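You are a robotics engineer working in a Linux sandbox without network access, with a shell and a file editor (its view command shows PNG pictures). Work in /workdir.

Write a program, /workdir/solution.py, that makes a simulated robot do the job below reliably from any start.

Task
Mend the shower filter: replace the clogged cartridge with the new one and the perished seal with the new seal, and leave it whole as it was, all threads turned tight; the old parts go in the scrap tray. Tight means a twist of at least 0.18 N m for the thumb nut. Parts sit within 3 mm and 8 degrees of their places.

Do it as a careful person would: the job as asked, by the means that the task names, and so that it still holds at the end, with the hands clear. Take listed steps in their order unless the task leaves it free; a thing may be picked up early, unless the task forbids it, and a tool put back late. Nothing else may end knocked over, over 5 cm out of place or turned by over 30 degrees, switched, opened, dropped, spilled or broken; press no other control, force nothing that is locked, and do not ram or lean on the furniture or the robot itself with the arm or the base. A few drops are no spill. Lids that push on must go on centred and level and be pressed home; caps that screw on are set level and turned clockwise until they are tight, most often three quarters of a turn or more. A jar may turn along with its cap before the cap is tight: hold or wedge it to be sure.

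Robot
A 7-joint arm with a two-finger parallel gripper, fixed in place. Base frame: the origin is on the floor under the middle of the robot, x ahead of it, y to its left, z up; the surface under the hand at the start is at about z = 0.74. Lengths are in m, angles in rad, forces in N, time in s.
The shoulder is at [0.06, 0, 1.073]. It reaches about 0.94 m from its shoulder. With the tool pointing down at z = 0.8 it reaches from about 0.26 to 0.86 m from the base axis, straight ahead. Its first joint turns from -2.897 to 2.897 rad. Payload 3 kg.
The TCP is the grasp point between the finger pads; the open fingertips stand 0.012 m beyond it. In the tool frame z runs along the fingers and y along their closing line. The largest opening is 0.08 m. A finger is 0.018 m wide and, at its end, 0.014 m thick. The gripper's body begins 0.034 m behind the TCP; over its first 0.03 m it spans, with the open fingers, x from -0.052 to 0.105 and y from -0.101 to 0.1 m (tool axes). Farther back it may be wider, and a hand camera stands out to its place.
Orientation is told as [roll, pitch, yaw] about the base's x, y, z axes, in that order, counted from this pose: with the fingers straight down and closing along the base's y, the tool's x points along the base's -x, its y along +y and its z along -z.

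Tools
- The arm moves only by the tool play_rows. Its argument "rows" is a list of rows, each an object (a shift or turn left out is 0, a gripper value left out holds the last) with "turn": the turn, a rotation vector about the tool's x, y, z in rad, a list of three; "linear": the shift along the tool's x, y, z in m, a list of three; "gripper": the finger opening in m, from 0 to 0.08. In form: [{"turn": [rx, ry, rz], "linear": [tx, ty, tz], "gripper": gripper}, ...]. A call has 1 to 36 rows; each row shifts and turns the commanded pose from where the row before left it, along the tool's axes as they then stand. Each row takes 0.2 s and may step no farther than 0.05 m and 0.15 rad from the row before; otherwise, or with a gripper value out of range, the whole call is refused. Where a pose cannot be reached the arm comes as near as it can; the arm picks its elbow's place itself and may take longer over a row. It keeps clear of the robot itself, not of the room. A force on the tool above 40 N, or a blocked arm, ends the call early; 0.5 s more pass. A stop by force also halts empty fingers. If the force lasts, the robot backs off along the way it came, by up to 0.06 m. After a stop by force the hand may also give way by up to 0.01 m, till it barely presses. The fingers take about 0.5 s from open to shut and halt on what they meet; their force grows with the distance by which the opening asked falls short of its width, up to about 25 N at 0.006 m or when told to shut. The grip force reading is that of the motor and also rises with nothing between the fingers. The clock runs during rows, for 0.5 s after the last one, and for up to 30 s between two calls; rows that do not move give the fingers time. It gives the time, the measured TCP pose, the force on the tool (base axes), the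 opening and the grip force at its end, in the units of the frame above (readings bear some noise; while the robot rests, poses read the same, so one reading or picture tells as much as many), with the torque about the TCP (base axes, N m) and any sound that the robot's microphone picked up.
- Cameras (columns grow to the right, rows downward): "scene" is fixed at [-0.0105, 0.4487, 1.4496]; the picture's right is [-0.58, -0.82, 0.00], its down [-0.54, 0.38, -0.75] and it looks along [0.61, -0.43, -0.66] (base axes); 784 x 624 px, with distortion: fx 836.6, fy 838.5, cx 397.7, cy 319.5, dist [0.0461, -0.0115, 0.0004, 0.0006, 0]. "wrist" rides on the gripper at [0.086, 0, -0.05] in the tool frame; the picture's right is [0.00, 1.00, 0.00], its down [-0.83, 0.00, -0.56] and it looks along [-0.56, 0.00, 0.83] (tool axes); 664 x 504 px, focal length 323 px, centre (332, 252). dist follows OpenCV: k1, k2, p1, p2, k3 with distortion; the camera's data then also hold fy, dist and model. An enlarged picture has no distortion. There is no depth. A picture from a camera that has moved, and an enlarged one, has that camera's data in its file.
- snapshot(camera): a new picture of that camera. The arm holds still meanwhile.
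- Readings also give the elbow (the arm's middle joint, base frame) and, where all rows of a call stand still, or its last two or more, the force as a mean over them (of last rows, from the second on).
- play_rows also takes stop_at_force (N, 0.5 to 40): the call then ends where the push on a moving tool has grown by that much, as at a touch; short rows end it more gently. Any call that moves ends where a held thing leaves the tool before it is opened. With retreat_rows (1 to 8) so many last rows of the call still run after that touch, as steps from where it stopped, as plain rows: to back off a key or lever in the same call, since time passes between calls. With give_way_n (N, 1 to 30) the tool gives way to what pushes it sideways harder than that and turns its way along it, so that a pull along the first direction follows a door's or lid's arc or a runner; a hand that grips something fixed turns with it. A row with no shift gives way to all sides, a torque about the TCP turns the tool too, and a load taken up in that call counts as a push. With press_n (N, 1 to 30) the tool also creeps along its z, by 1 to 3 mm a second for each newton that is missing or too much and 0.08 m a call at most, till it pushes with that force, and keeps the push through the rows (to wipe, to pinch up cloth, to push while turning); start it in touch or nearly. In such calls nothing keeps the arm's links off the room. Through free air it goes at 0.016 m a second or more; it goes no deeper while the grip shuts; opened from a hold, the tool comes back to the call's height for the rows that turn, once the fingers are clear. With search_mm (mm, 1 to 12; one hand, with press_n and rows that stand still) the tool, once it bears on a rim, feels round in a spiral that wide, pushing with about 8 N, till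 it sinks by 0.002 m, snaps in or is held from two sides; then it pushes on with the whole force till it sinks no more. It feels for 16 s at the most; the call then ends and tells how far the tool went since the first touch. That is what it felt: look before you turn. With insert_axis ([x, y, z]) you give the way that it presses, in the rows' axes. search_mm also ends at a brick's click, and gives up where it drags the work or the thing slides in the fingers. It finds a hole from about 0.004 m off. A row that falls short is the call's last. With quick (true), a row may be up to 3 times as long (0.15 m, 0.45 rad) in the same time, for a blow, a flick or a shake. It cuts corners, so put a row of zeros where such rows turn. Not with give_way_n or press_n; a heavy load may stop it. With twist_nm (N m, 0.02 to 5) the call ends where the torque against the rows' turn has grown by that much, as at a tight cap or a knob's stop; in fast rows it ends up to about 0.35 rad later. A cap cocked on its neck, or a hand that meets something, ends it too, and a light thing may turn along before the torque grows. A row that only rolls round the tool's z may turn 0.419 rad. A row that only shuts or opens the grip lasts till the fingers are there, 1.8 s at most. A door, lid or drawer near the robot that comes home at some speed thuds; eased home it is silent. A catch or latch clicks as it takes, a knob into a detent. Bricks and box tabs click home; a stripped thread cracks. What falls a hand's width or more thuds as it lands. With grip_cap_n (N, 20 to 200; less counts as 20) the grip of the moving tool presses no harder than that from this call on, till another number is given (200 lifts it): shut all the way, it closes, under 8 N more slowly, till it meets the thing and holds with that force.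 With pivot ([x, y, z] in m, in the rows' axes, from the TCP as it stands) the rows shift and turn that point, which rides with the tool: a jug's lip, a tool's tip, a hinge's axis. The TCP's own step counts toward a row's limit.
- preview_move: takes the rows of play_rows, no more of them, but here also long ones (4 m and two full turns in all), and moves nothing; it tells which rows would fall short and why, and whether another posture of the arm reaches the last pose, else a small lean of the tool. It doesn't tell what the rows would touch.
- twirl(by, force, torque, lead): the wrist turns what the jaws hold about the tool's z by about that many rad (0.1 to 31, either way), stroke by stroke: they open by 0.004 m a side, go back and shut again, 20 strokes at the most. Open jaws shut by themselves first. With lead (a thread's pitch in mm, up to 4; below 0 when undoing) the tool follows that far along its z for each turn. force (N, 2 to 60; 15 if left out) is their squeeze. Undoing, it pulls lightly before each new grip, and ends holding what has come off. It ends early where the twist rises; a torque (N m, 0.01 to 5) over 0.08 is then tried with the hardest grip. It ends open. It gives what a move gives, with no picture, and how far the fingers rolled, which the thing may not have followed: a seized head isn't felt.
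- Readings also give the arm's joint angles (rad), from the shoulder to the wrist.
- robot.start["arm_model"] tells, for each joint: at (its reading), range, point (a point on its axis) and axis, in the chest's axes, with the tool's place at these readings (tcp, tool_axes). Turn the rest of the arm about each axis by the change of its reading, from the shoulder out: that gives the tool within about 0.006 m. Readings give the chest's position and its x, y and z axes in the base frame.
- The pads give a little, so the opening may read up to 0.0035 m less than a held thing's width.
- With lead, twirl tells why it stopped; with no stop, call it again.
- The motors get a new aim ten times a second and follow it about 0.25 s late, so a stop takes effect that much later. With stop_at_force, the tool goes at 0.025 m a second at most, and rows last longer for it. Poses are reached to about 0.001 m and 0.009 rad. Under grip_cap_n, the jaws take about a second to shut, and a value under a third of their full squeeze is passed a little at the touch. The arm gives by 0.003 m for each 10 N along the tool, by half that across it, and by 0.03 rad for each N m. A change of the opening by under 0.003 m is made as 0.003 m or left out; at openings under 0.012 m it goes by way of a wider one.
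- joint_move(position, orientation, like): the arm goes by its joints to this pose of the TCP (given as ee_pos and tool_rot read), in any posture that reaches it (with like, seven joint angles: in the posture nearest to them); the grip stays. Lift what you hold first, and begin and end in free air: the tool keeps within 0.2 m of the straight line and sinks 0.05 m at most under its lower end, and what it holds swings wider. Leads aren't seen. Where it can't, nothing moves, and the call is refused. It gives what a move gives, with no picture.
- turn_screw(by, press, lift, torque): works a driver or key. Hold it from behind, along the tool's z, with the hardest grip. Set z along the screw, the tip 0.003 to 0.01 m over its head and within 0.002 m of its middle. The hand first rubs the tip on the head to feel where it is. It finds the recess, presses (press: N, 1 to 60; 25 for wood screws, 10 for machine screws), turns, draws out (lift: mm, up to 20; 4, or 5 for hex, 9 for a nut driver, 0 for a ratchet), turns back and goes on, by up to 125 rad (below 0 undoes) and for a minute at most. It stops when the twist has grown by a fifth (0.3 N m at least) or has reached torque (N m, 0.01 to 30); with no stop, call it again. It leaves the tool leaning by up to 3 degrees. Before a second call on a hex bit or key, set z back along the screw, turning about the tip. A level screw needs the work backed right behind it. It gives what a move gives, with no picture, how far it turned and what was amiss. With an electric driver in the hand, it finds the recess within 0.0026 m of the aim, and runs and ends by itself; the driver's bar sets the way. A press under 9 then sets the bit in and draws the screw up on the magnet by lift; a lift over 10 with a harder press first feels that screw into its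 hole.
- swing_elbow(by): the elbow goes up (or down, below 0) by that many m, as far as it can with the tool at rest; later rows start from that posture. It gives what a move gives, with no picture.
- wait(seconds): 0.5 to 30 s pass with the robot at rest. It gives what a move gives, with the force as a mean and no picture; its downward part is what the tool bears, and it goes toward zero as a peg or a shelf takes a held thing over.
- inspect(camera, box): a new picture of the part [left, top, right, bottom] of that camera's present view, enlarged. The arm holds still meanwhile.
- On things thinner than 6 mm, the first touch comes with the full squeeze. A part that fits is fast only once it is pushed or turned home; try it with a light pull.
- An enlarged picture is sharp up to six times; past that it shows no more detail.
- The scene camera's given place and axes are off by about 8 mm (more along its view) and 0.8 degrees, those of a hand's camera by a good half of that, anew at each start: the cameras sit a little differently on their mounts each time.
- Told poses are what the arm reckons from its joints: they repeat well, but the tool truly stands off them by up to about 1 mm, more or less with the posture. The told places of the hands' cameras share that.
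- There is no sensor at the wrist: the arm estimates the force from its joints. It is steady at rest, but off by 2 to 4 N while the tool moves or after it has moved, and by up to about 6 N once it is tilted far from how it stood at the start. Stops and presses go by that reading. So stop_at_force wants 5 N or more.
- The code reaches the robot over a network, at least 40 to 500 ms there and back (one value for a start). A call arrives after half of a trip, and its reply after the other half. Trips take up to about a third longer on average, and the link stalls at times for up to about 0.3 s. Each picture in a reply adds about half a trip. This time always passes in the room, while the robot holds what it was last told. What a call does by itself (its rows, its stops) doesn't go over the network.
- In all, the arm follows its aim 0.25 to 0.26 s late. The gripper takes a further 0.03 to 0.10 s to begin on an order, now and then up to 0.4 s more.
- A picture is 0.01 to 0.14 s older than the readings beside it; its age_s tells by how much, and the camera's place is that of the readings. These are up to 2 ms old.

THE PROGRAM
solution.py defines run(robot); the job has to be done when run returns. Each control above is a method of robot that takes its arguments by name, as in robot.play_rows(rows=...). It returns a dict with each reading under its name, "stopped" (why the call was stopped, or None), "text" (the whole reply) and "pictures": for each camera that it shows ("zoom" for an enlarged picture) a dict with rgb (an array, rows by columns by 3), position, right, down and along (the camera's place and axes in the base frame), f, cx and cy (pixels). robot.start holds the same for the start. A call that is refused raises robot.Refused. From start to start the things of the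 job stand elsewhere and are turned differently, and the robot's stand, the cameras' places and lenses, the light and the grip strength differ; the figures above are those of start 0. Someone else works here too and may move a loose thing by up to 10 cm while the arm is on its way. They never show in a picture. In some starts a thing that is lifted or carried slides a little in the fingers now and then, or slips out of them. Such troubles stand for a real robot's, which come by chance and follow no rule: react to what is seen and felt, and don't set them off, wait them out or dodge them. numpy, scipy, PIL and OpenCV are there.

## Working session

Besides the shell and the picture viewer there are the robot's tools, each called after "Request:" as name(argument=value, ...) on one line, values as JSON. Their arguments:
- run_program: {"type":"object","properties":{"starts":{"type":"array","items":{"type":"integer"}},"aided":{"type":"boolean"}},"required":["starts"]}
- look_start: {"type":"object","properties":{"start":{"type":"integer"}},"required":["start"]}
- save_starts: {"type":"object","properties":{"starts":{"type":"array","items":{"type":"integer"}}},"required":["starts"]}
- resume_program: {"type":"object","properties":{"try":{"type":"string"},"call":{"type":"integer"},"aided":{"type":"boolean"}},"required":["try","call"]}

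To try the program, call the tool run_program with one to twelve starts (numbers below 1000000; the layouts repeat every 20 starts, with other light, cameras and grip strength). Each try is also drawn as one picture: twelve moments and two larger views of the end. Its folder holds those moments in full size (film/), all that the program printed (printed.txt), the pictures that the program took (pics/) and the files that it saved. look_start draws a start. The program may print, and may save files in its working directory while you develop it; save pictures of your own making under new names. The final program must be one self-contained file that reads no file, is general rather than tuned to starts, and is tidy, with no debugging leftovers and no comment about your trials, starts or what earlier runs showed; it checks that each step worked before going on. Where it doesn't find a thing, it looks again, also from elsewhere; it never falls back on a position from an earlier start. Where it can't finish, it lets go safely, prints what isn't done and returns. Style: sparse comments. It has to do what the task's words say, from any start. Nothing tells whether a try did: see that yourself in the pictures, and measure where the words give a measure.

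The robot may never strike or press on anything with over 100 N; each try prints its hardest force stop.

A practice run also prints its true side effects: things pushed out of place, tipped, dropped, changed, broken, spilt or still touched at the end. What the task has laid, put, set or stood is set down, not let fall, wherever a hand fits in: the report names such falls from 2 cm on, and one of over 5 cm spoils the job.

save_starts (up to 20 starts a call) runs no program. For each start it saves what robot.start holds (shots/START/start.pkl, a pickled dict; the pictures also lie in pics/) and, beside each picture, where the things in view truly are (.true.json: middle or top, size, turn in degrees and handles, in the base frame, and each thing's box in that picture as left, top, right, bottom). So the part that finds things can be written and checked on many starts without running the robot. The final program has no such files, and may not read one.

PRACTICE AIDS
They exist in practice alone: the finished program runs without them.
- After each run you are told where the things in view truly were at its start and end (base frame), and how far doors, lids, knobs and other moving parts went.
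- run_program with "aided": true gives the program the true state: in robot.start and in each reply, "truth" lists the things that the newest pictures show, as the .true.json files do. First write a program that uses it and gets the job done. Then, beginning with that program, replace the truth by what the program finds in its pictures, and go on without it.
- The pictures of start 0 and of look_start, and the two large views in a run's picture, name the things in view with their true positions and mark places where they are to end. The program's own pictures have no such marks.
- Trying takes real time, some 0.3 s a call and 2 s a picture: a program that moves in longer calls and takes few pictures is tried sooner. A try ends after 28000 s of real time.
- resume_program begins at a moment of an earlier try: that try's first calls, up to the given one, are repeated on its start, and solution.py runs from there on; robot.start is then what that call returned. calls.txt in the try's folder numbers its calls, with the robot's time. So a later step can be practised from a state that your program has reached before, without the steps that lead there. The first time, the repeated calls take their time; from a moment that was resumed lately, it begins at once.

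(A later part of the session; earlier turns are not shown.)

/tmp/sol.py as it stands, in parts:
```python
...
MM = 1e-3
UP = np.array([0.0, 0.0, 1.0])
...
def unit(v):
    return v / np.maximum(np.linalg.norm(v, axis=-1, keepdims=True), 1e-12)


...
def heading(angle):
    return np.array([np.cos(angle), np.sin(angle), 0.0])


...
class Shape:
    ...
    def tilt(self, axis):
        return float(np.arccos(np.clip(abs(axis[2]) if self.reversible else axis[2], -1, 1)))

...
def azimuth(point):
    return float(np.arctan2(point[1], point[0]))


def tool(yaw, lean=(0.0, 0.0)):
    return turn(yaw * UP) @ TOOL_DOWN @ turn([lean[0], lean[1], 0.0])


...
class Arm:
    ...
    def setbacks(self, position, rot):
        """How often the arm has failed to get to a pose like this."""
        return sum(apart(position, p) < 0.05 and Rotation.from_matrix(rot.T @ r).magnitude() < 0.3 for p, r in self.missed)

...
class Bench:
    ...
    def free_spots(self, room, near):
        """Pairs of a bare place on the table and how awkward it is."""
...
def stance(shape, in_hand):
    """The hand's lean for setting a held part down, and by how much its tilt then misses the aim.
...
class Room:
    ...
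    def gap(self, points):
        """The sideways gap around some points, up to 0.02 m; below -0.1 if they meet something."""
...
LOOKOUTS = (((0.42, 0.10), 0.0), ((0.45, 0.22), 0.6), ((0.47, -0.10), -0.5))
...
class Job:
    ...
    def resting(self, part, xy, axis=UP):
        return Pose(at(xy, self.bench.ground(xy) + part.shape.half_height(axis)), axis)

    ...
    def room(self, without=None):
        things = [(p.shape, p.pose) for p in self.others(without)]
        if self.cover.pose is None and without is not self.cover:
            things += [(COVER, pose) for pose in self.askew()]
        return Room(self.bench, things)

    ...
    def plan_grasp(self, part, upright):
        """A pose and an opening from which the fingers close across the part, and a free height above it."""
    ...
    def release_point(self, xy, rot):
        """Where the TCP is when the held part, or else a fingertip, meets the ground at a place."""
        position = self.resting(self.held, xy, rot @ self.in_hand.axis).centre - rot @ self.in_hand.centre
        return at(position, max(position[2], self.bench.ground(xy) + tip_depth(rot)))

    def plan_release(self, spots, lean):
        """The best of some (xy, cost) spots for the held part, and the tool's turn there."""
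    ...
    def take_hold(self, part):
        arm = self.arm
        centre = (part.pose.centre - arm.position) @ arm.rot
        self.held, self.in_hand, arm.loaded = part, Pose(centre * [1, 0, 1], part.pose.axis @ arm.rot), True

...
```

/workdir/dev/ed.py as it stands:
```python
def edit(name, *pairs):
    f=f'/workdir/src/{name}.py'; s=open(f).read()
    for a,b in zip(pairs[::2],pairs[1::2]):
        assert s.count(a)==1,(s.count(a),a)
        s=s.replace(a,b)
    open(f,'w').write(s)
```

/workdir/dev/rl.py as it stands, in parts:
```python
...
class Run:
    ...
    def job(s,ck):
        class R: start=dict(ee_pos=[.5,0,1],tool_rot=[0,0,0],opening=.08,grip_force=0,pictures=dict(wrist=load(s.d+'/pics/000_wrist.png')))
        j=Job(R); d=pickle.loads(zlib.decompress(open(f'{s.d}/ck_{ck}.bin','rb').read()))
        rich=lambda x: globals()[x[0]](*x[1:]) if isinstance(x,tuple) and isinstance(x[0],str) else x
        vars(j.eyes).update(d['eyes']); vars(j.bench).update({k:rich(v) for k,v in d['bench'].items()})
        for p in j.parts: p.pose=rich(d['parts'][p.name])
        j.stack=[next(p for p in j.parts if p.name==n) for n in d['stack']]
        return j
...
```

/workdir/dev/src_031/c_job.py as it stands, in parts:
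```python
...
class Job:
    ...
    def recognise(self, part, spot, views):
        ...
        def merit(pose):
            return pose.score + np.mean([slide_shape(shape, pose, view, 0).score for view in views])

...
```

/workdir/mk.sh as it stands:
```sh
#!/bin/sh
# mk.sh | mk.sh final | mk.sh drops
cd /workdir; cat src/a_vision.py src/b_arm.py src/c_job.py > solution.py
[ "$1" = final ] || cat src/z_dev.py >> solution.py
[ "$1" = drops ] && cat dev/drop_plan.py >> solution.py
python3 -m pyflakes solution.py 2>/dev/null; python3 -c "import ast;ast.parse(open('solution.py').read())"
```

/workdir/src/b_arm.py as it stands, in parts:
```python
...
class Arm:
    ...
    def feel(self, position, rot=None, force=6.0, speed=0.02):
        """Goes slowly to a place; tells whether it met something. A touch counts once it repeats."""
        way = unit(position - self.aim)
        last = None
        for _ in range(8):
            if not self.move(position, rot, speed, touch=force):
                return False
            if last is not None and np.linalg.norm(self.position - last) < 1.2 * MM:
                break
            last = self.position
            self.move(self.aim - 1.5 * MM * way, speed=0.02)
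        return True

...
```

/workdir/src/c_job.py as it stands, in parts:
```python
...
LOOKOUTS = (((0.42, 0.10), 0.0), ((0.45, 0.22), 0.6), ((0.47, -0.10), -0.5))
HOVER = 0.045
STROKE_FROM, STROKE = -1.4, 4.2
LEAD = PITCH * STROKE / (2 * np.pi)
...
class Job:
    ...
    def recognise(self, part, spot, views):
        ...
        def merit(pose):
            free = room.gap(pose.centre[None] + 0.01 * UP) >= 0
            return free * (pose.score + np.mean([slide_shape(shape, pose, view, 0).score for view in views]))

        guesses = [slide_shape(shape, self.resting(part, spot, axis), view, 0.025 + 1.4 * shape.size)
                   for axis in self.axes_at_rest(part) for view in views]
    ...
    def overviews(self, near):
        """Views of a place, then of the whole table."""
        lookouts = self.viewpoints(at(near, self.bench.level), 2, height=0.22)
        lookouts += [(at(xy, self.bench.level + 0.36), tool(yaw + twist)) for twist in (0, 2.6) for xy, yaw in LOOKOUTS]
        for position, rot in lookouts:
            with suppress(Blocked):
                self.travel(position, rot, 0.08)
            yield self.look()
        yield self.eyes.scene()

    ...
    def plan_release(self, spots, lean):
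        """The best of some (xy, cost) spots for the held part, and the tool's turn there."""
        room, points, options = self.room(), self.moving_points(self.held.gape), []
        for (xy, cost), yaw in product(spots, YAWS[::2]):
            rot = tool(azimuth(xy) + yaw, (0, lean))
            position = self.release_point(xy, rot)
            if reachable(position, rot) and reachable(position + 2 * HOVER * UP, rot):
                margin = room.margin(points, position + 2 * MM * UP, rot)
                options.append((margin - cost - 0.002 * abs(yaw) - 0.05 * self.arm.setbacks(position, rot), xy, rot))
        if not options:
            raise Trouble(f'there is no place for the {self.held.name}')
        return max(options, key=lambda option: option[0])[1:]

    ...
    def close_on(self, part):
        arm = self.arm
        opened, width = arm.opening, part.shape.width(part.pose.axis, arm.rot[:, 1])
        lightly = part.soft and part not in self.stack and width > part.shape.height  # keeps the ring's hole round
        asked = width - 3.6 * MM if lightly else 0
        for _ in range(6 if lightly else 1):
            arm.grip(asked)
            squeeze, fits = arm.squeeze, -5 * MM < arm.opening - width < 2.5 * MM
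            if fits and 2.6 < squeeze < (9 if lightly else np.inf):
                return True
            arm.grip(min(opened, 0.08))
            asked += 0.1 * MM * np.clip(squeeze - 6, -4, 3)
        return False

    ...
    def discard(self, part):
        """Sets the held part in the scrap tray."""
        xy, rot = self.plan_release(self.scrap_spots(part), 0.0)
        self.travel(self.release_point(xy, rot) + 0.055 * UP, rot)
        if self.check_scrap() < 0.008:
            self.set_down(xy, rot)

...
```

```bash
cd /workdir/dev; python3 - <<'EOF'
from ed import edit
edit('b_arm',"""        last = None
        for _ in range(8):""","""        last = None
        for _ in range(14):""")
edit('c_job',
"-5 * MM < arm.opening - width < 2.5 * MM","0.6 * width < arm.opening < width + 2.5 * MM",
"self.release_point(xy, rot) + 0.055 * UP","self.release_point(xy, rot) + 0.04 * UP",
"HOVER = 0.045\n","FURTHER_LOOKOUTS = (((0.62, 0.25), 2.9), ((0.65, -0.1), 2.4), ((0.4, 0.4), 1.2), ((0.4, -0.35), -1.2))\nHOVER = 0.045\n",
"tool(yaw + twist)) for twist in (0, 2.6) for xy, yaw in LOOKOUTS]","tool(yaw)) for xy, yaw in LOOKOUTS + FURTHER_LOOKOUTS]",
'''            free = room.gap(pose.centre[None] + 0.01 * UP) >= 0
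            return free * (pose.score''','''            afloat = pose.centre[2] - self.resting(part, pose.centre, pose.axis).centre[2] > 0.025
            if afloat or room.gap(pose.centre[None] + 0.01 * UP) < 0:
                return 0.0
            return (pose.score''',
"for view in views]))\n\n        guesses","for view in views])\n\n        guesses",
"return (pose.score","return pose.score",
'''        """The best of some (xy, cost) spots for the held part, and the tool's turn there."""
''','''        """The best of some (xy, cost) spots for the held part, and the tool's turn there.

        A part that has to lie gets its top towards the robot, from where the hand can stand it up."""
''',
'''                options.append((margin - cost - 0.002 * abs(yaw) - 0.05 * self.arm.setbacks(position, rot), xy, rot))
''','''                away = 0 if self.held.shape.reversible else rot @ self.in_hand.axis @ heading(azimuth(xy))
                awkward = 0.002 * abs(yaw) + 0.02 * max(away, -0.5) + 0.05 * self.arm.setbacks(position, rot)
                options.append((margin - cost - awkward, xy, rot))
''')
EOF
cat > tst.py <<'EOF'
from rl import *
import copy
# kinematic rehearsal: how many regrasps until a lying or inverted part stands
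for run in ('032_start9','032_start2','032_start10'):
    r=Run(run); cks=sorted(int(f.split('_')[-1][:-4]) for f in glob.glob(r.d+'/ck_*'))
    for name,ck in (('cover',6),('nut',6),('new_cartridge',5),('new_seal',6)):
        out=[]
        for xy,ax in [((.78,-.26),heading(2.1)),((.78,-.26),heading(-.3)),((.45,-.05),heading(0)),((.45,-.05),heading(3)),((.5,.45),heading(1.6)),((.45,-.08),-UP)]:
            j=r.job(cks[ck]); part=getattr(j,name); part.pose=j.resting(part,np.array(xy),ax); k=0
            try:
                while k<5 and part.shape.tilt(part.pose.axis)>.3:
                    p,rot,o,h=j.plan_grasp(part,True); j.arm.position=j.arm.aim=p; j.arm.rot=rot; j.take_hold(part)
                    s,rr=j.plan_release(j.bench.free_spots(j.room(),p),stance(part.shape,j.in_hand)[0])
                    a=rr@j.in_hand.axis; j.held=None; k+=1
                    a=UP if part.shape.tilt(a)<.6*np.arctan2(part.shape.radius,part.shape.height/2) else -UP if a[2]<-.8 else unit(a*[1,1,0])
                    part.pose=j.resting(part,s,a)
            except Trouble as e: k='T'
            out.append(k)
        print(run,name,out)
EOF
time python3 tst.py
```

```text
032_start9 cover [1, 2, 1, 1, 2, 2]
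032_start9 nut [2, 2, 1, 1, 1, 2]
032_start9 new_cartridge [2, 2, 1, 1, 1, 0]
032_start9 new_seal [2, 2, 1, 1, 1, 0]
032_start2 cover [1, 2, 1, 1, 1, 2]
032_start2 nut [1, 2, 1, 1, 3, 2]
032_start2 new_cartridge [1, 1, 1, 1, 1, 0]
032_start2 new_seal [1, 1, 1, 1, 1, 0]
032_start10 cover [1, 2, 1, 1, 1, 2]
032_start10 nut [1, 2, 2, 1, 1, 2]
032_start10 new_cartridge [1, 1, 1, 1, 1, 0]
032_start10 new_seal [1, 1, 1, 1, 1, 0]
real	1m22.992s
user	1m21.817s
sys	0m1.088s
```

```bash
cd /workdir; cat > dev/drop_plan.py <<'EOF'
# step: (fraction of the carry, tilt). 1 nut off, 2 old seal, 3 cover off, 4 old cart, 5 new cart, 6 cover on, 7 new seal, 8 nut on
_DROPS = {2: {2: (0.3, 0), 8: (0.2, 0.9)}, 9: {2: (0.5, 0), 6: (0.75, 0)}, 5: {4: (0.1, 0), 6: (0.9, 0)}, 11: {1: (0.9, 0.9), 7: (0.9, 0)},
          12: {3: (0.25, 0), 5: (0.85, 0)}, 13: {2: (0.15, 0), 7: (0.7, 0)}, 14: {4: (0.3, 0), 6: (0.82, 0)}, 15: {2: (0.4, 0), 5: (0.65, 0), 8: (0.6, 0)}}
EOF
./mk.sh drops
```

```text
(no output)
```

Request:
run_program(starts=[2,9,5,11,12,13,14,15], aided=true)

```text
start 2: the program ran to its end; ended at 860 s after 515 calls; force stops 0; side effects: none; picture: runs/033_start2/film.png
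truly, at the start (base frame, m): filter head middle [0.788, 0.153, 0.817], turned -114.0 degrees; carbon block middle [0.788, 0.153, 0.811], turned -114.0 degrees; new cartridge middle [0.73, -0.046, 0.762], turned -102.0 degrees; filter cover middle [0.788, 0.153, 0.828], turned -114.0 degrees; new seal middle [0.716, -0.115, 0.748], turned -102.0 degrees; thumb nut middle [0.788, 0.153, 0.89], turned -114.0 degrees; clogged cartridge middle [0.788, 0.153, 0.847], turned -114.0 degrees; perished seal middle [0.788, 0.153, 0.875], turned -114.0 degrees; scrap top [0.714, 0.365, 0.744], turned -83.0 degrees; scrap tray middle [0.714, 0.365, 0.754], turned -83.0 degrees
truly, at the end (base frame, m): filter head middle [0.8, 0.145, 0.817], turned -106.0 degrees; carbon block middle [0.801, 0.145, 0.811], turned -107.0 degrees; new cartridge middle [0.8, 0.145, 0.847], turned -72.0 degrees; filter cover middle [0.8, 0.145, 0.828], turned -97.0 degrees; new seal middle [0.799, 0.145, 0.875], turned -99.0 degrees; thumb nut middle [0.8, 0.145, 0.89], turned 86.0 degrees; clogged cartridge middle [0.717, 0.352, 0.762], turned -92.0 degrees; perished seal middle [0.71, 0.412, 0.748], turned -124.0 degrees; scrap top [0.714, 0.365, 0.744], turned -83.0 degrees; filter leaflet middle [1.061, 0.2, 0.873], turned -89.0 degrees; filter tray middle [0.724, -0.076, 0.745], turned -102.0 degrees; scrap tray middle [0.714, 0.365, 0.754], turned -83.0 degrees

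start 9: the program ran to its end; ended at 785 s after 512 calls; force stops 0; side effects: none; picture: runs/033_start9/film.png
truly, at the start (base frame, m): filter head middle [0.61, 0.034, 0.817], turned -75.0 degrees; carbon block middle [0.61, 0.034, 0.811], turned -75.0 degrees; new cartridge middle [0.544, -0.203, 0.762], turned -87.0 degrees; filter cover middle [0.61, 0.034, 0.828], turned -75.0 degrees; new seal middle [0.547, -0.272, 0.748], turned -87.0 degrees; thumb nut middle [0.61, 0.034, 0.89], turned -75.0 degrees; clogged cartridge middle [0.61, 0.034, 0.847], turned -75.0 degrees; perished seal middle [0.61, 0.034, 0.875], turned -75.0 degrees; scrap top [0.508, 0.252, 0.744], turned -110.0 degrees; scrap tray middle [0.508, 0.252, 0.754], turned -110.0 degrees
truly, at the end (base frame, m): filter head middle [0.619, 0.037, 0.817], turned -70.0 degrees; carbon block middle [0.62, 0.038, 0.811], turned -70.0 degrees; new cartridge middle [0.62, 0.038, 0.847], turned -48.0 degrees; filter cover middle [0.619, 0.038, 0.828], turned 95.0 degrees; new seal middle [0.62, 0.037, 0.875], turned -91.0 degrees; thumb nut middle [0.619, 0.037, 0.89], turned -95.0 degrees; clogged cartridge middle [0.503, 0.246, 0.762], turned -46.0 degrees; perished seal middle [0.516, 0.28, 0.748], turned 29.0 degrees; scrap top [0.508, 0.252, 0.744], turned -110.0 degrees; filter leaflet middle [0.844, 0.01, 0.873], turned -84.0 degrees; scrap tray middle [0.508, 0.252, 0.754], turned -110.0 degrees; filter tray middle [0.546, -0.232, 0.745], turned -87.0 degrees

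start 5: the program ran to its end; ended at 722 s after 490 calls; force stops 1, the hardest at 40 N; side effects: none; picture: runs/033_start5/film.png
truly, at the start (base frame, m): filter head middle [0.656, 0.06, 0.817], turned -82.0 degrees; carbon block middle [0.656, 0.06, 0.811], turned -82.0 degrees; new cartridge middle [0.637, -0.135, 0.762], turned -94.0 degrees; filter cover middle [0.656, 0.06, 0.828], turned -82.0 degrees; new seal middle [0.633, -0.205, 0.748], turned -94.0 degrees; thumb nut middle [0.656, 0.06, 0.89], turned -82.0 degrees; clogged cartridge middle [0.656, 0.06, 0.847], turned -82.0 degrees; perished seal middle [0.656, 0.06, 0.875], turned -82.0 degrees; scrap top [0.606, 0.267, 0.744], turned -71.0 degrees
truly, at the end (base frame, m): filter head middle [0.651, 0.059, 0.817], turned -86.0 degrees; carbon block middle [0.651, 0.06, 0.811], turned -84.0 degrees; new cartridge middle [0.651, 0.06, 0.847], turned -57.0 degrees; filter cover middle [0.651, 0.06, 0.828], turned -130.0 degrees; new seal middle [0.651, 0.059, 0.875], turned -80.0 degrees; thumb nut middle [0.651, 0.059, 0.89], turned -115.0 degrees; clogged cartridge middle [0.613, 0.27, 0.765], turned 114.0 degrees; perished seal middle [0.589, 0.305, 0.748], turned 30.0 degrees; scrap top [0.606, 0.267, 0.744], turned -71.0 degrees; scrap tray middle [0.606, 0.267, 0.754], turned -71.0 degrees; filter tray middle [0.635, -0.165, 0.745], turned -94.0 degrees; filter leaflet middle [0.933, 0.168, 0.873], turned -89.0 degrees

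start 11: the program ran to its end; ended at 673 s after 451 calls; force stops 0; side effects: none; picture: runs/033_start11/film.png
truly, at the start (base frame, m): filter head middle [0.667, 0.019, 0.817], turned -116.0 degrees; carbon block middle [0.667, 0.019, 0.811], turned -116.0 degrees; new cartridge middle [0.595, -0.189, 0.762], turned -86.0 degrees; filter cover middle [0.667, 0.019, 0.828], turned -116.0 degrees; new seal middle [0.6, -0.259, 0.748], turned -86.0 degrees; thumb nut middle [0.667, 0.019, 0.89], turned -116.0 degrees; clogged cartridge middle [0.667, 0.019, 0.847], turned -116.0 degrees; perished seal middle [0.667, 0.019, 0.875], turned -116.0 degrees; scrap top [0.594, 0.23, 0.744], turned -81.0 degrees; scrap tray middle [0.594, 0.23, 0.754], turned -81.0 degrees
truly, at the end (base frame, m): filter head middle [0.664, 0.021, 0.817], turned -113.0 degrees; carbon block middle [0.663, 0.02, 0.811], turned -113.0 degrees; new cartridge middle [0.664, 0.02, 0.847], turned -50.0 degrees; filter cover middle [0.664, 0.02, 0.828], turned -108.0 degrees; new seal middle [0.665, 0.021, 0.875], turned -157.0 degrees; thumb nut middle [0.664, 0.021, 0.89], turned 99.0 degrees; clogged cartridge middle [0.606, 0.226, 0.762], turned -118.0 degrees; perished seal middle [0.587, 0.271, 0.748], turned -21.0 degrees; scrap top [0.594, 0.231, 0.744], turned -81.0 degrees; filter leaflet middle [0.905, -0.035, 0.873], turned -84.0 degrees; scrap tray middle [0.594, 0.231, 0.754], turned -81.0 degrees; filter tray middle [0.597, -0.219, 0.745], turned -86.0 degrees

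start 12: the program ran to its end; ended at 797 s after 506 calls; force stops 0; side effects: none; picture: runs/033_start12/film.png
truly, at the start (base frame, m): filter head middle [0.577, 0.176, 0.817], turned -91.0 degrees; carbon block middle [0.577, 0.176, 0.811], turned -91.0 degrees; new cartridge middle [0.607, -0.045, 0.762], turned -83.0 degrees; filter cover middle [0.577, 0.176, 0.828], turned -91.0 degrees; new seal middle [0.615, -0.114, 0.748], turned -83.0 degrees; thumb nut middle [0.577, 0.176, 0.89], turned -91.0 degrees; clogged cartridge middle [0.577, 0.176, 0.847], turned -91.0 degrees; scrap top [0.635, 0.421, 0.744], turned -112.0 degrees; filter tray middle [0.61, -0.075, 0.745], turned -83.0 degrees
truly, at the end (base frame, m): filter head middle [0.573, 0.176, 0.817], turned -92.0 degrees; carbon block middle [0.573, 0.175, 0.811], turned -92.0 degrees; new cartridge middle [0.573, 0.176, 0.847], turned 178.0 degrees; filter cover middle [0.573, 0.176, 0.828], turned 85.0 degrees; new seal middle [0.574, 0.176, 0.875], turned -95.0 degrees; thumb nut middle [0.573, 0.176, 0.89], turned -52.0 degrees; clogged cartridge middle [0.638, 0.43, 0.762], turned -121.0 degrees; perished seal middle [0.618, 0.385, 0.748], turned -55.0 degrees; scrap top [0.635, 0.421, 0.744], turned -112.0 degrees; scrap tray middle [0.635, 0.421, 0.754], turned -112.0 degrees; filter tray middle [0.61, -0.075, 0.745], turned -83.0 degrees; filter leaflet middle [0.913, 0.088, 0.873], turned -101.0 degrees

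start 13: the program ran to its end; ended at 809 s after 447 calls; force stops 0; side effects: none; picture: runs/033_start13/film.png
truly, at the start (base frame, m): filter head middle [0.676, 0.124, 0.817], turned -72.0 degrees; carbon block middle [0.676, 0.124, 0.811], turned -72.0 degrees; new cartridge middle [0.634, -0.106, 0.762], turned -78.0 degrees; filter cover middle [0.676, 0.124, 0.828], turned -72.0 degrees; new seal middle [0.648, -0.174, 0.748], turned -78.0 degrees; thumb nut middle [0.676, 0.124, 0.89], turned -72.0 degrees; clogged cartridge middle [0.676, 0.124, 0.847], turned -72.0 degrees; perished seal middle [0.676, 0.124, 0.875], turned -72.0 degrees; scrap top [0.61, 0.32, 0.744], turned -94.0 degrees; filter tray middle [0.64, -0.135, 0.745], turned -78.0 degrees
truly, at the end (base frame, m): filter head middle [0.679, 0.126, 0.817], turned -72.0 degrees; carbon block middle [0.68, 0.126, 0.811], turned -73.0 degrees; new cartridge middle [0.679, 0.126, 0.847], turned -39.0 degrees; filter cover middle [0.679, 0.126, 0.828], turned -55.0 degrees; new seal middle [0.68, 0.125, 0.875], turned -155.0 degrees; thumb nut middle [0.679, 0.126, 0.89], turned -83.0 degrees; clogged cartridge middle [0.61, 0.311, 0.762], turned -54.0 degrees; perished seal middle [0.617, 0.351, 0.748], turned 60.0 degrees; scrap top [0.611, 0.32, 0.744], turned -94.0 degrees; filter leaflet middle [0.942, 0.135, 0.873], turned -71.0 degrees; scrap tray middle [0.611, 0.32, 0.754], turned -94.0 degrees; filter tray middle [0.64, -0.135, 0.745], turned -78.0 degrees

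start 14: the program ran to its end; ended at 798 s after 523 calls; force stops 0; side effects: none; picture: runs/033_start14/film.png
truly, at the start (base frame, m): filter head middle [0.602, 0.039, 0.817], turned -89.0 degrees; carbon block middle [0.602, 0.039, 0.811], turned -89.0 degrees; new cartridge middle [0.679, -0.16, 0.762], turned -100.0 degrees; filter cover middle [0.602, 0.039, 0.828], turned -89.0 degrees; new seal middle [0.667, -0.229, 0.748], turned -100.0 degrees; thumb nut middle [0.602, 0.039, 0.89], turned -89.0 degrees; clogged cartridge middle [0.602, 0.039, 0.847], turned -89.0 degrees; perished seal middle [0.602, 0.039, 0.875], turned -89.0 degrees; scrap top [0.662, 0.294, 0.744], turned -110.0 degrees
truly, at the end (base frame, m): filter head middle [0.601, 0.043, 0.817], turned -91.0 degrees; carbon block middle [0.601, 0.044, 0.811], turned -90.0 degrees; new cartridge middle [0.601, 0.044, 0.847], turned -67.0 degrees; filter cover middle [0.601, 0.043, 0.828], turned -133.0 degrees; new seal middle [0.601, 0.043, 0.875], turned -93.0 degrees; thumb nut middle [0.601, 0.043, 0.89], turned -127.0 degrees; clogged cartridge middle [0.657, 0.288, 0.762], turned -26.0 degrees; perished seal middle [0.675, 0.328, 0.748], turned 27.0 degrees; scrap top [0.662, 0.294, 0.744], turned -110.0 degrees; filter tray middle [0.674, -0.19, 0.745], turned -100.0 degrees; scrap tray middle [0.662, 0.294, 0.754], turned -110.0 degrees; filter leaflet middle [0.956, 0.148, 0.873], turned -87.0 degrees

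start 15: the program ran to its end; ended at 1100 s after 609 calls; force stops 0; side effects: none; picture: runs/033_start15/film.png
truly, at the start (base frame, m): filter head middle [0.534, 0.041, 0.817], turned -126.0 degrees; carbon block middle [0.534, 0.041, 0.811], turned -126.0 degrees; new cartridge middle [0.613, -0.144, 0.762], turned -84.0 degrees; filter cover middle [0.534, 0.041, 0.828], turned -126.0 degrees; new seal middle [0.62, -0.214, 0.748], turned -84.0 degrees; thumb nut middle [0.534, 0.041, 0.89], turned -126.0 degrees; clogged cartridge middle [0.534, 0.041, 0.847], turned -126.0 degrees; perished seal middle [0.534, 0.041, 0.875], turned -126.0 degrees; scrap top [0.622, 0.293, 0.744], turned -70.0 degrees; filter tray middle [0.616, -0.174, 0.745], turned -84.0 degrees
truly, at the end (base frame, m): filter head middle [0.529, 0.049, 0.817], turned -130.0 degrees; carbon block middle [0.53, 0.049, 0.811], turned -130.0 degrees; new cartridge middle [0.53, 0.049, 0.847], turned -179.0 degrees; filter cover middle [0.53, 0.049, 0.828], turned -119.0 degrees; new seal middle [0.529, 0.049, 0.875], turned -127.0 degrees; thumb nut middle [0.529, 0.049, 0.89], turned 177.0 degrees; clogged cartridge middle [0.628, 0.282, 0.762], turned -108.0 degrees; perished seal middle [0.613, 0.324, 0.748], turned -58.0 degrees; scrap top [0.622, 0.293, 0.744], turned -70.0 degrees; filter tray middle [0.616, -0.174, 0.745], turned -84.0 degrees; scrap tray middle [0.622, 0.293, 0.754], turned -70.0 degrees
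```

```bash
cd /workdir; wc -l src/*.py solution.py; cat mk.sh; grep -n "passed its limit" runs/033_start5/log.txt | cut -c1-300
```

```text
   502 src/a_vision.py
   384 src/b_arm.py
   756 src/c_job.py
   218 src/z_dev.py
  1863 solution.py
  3723 total
#!/bin/sh
# mk.sh | mk.sh final | mk.sh drops
cd /workdir; cat src/a_vision.py src/b_arm.py src/c_job.py > solution.py
[ "$1" = final ] || cat src/z_dev.py >> solution.py
[ "$1" = drops ] && cat dev/drop_plan.py >> solution.py
python3 -m pyflakes solution.py 2>/dev/null; python3 -c "import ast;ast.parse(open('solution.py').read())"
191:      #115 6r {'stop_at_force': 5} t=220.3 p=[0.4852, -0.0616, 0.8208] r=[0.0, -0.003, -0.124] F=[-0.9, 1.0, 3.0] Tz=-0.12 o=0.0578 g=26.9 stopped in row 3: the force on the tool passed its limit at 40 N (the readings are from after the stop); the c
```

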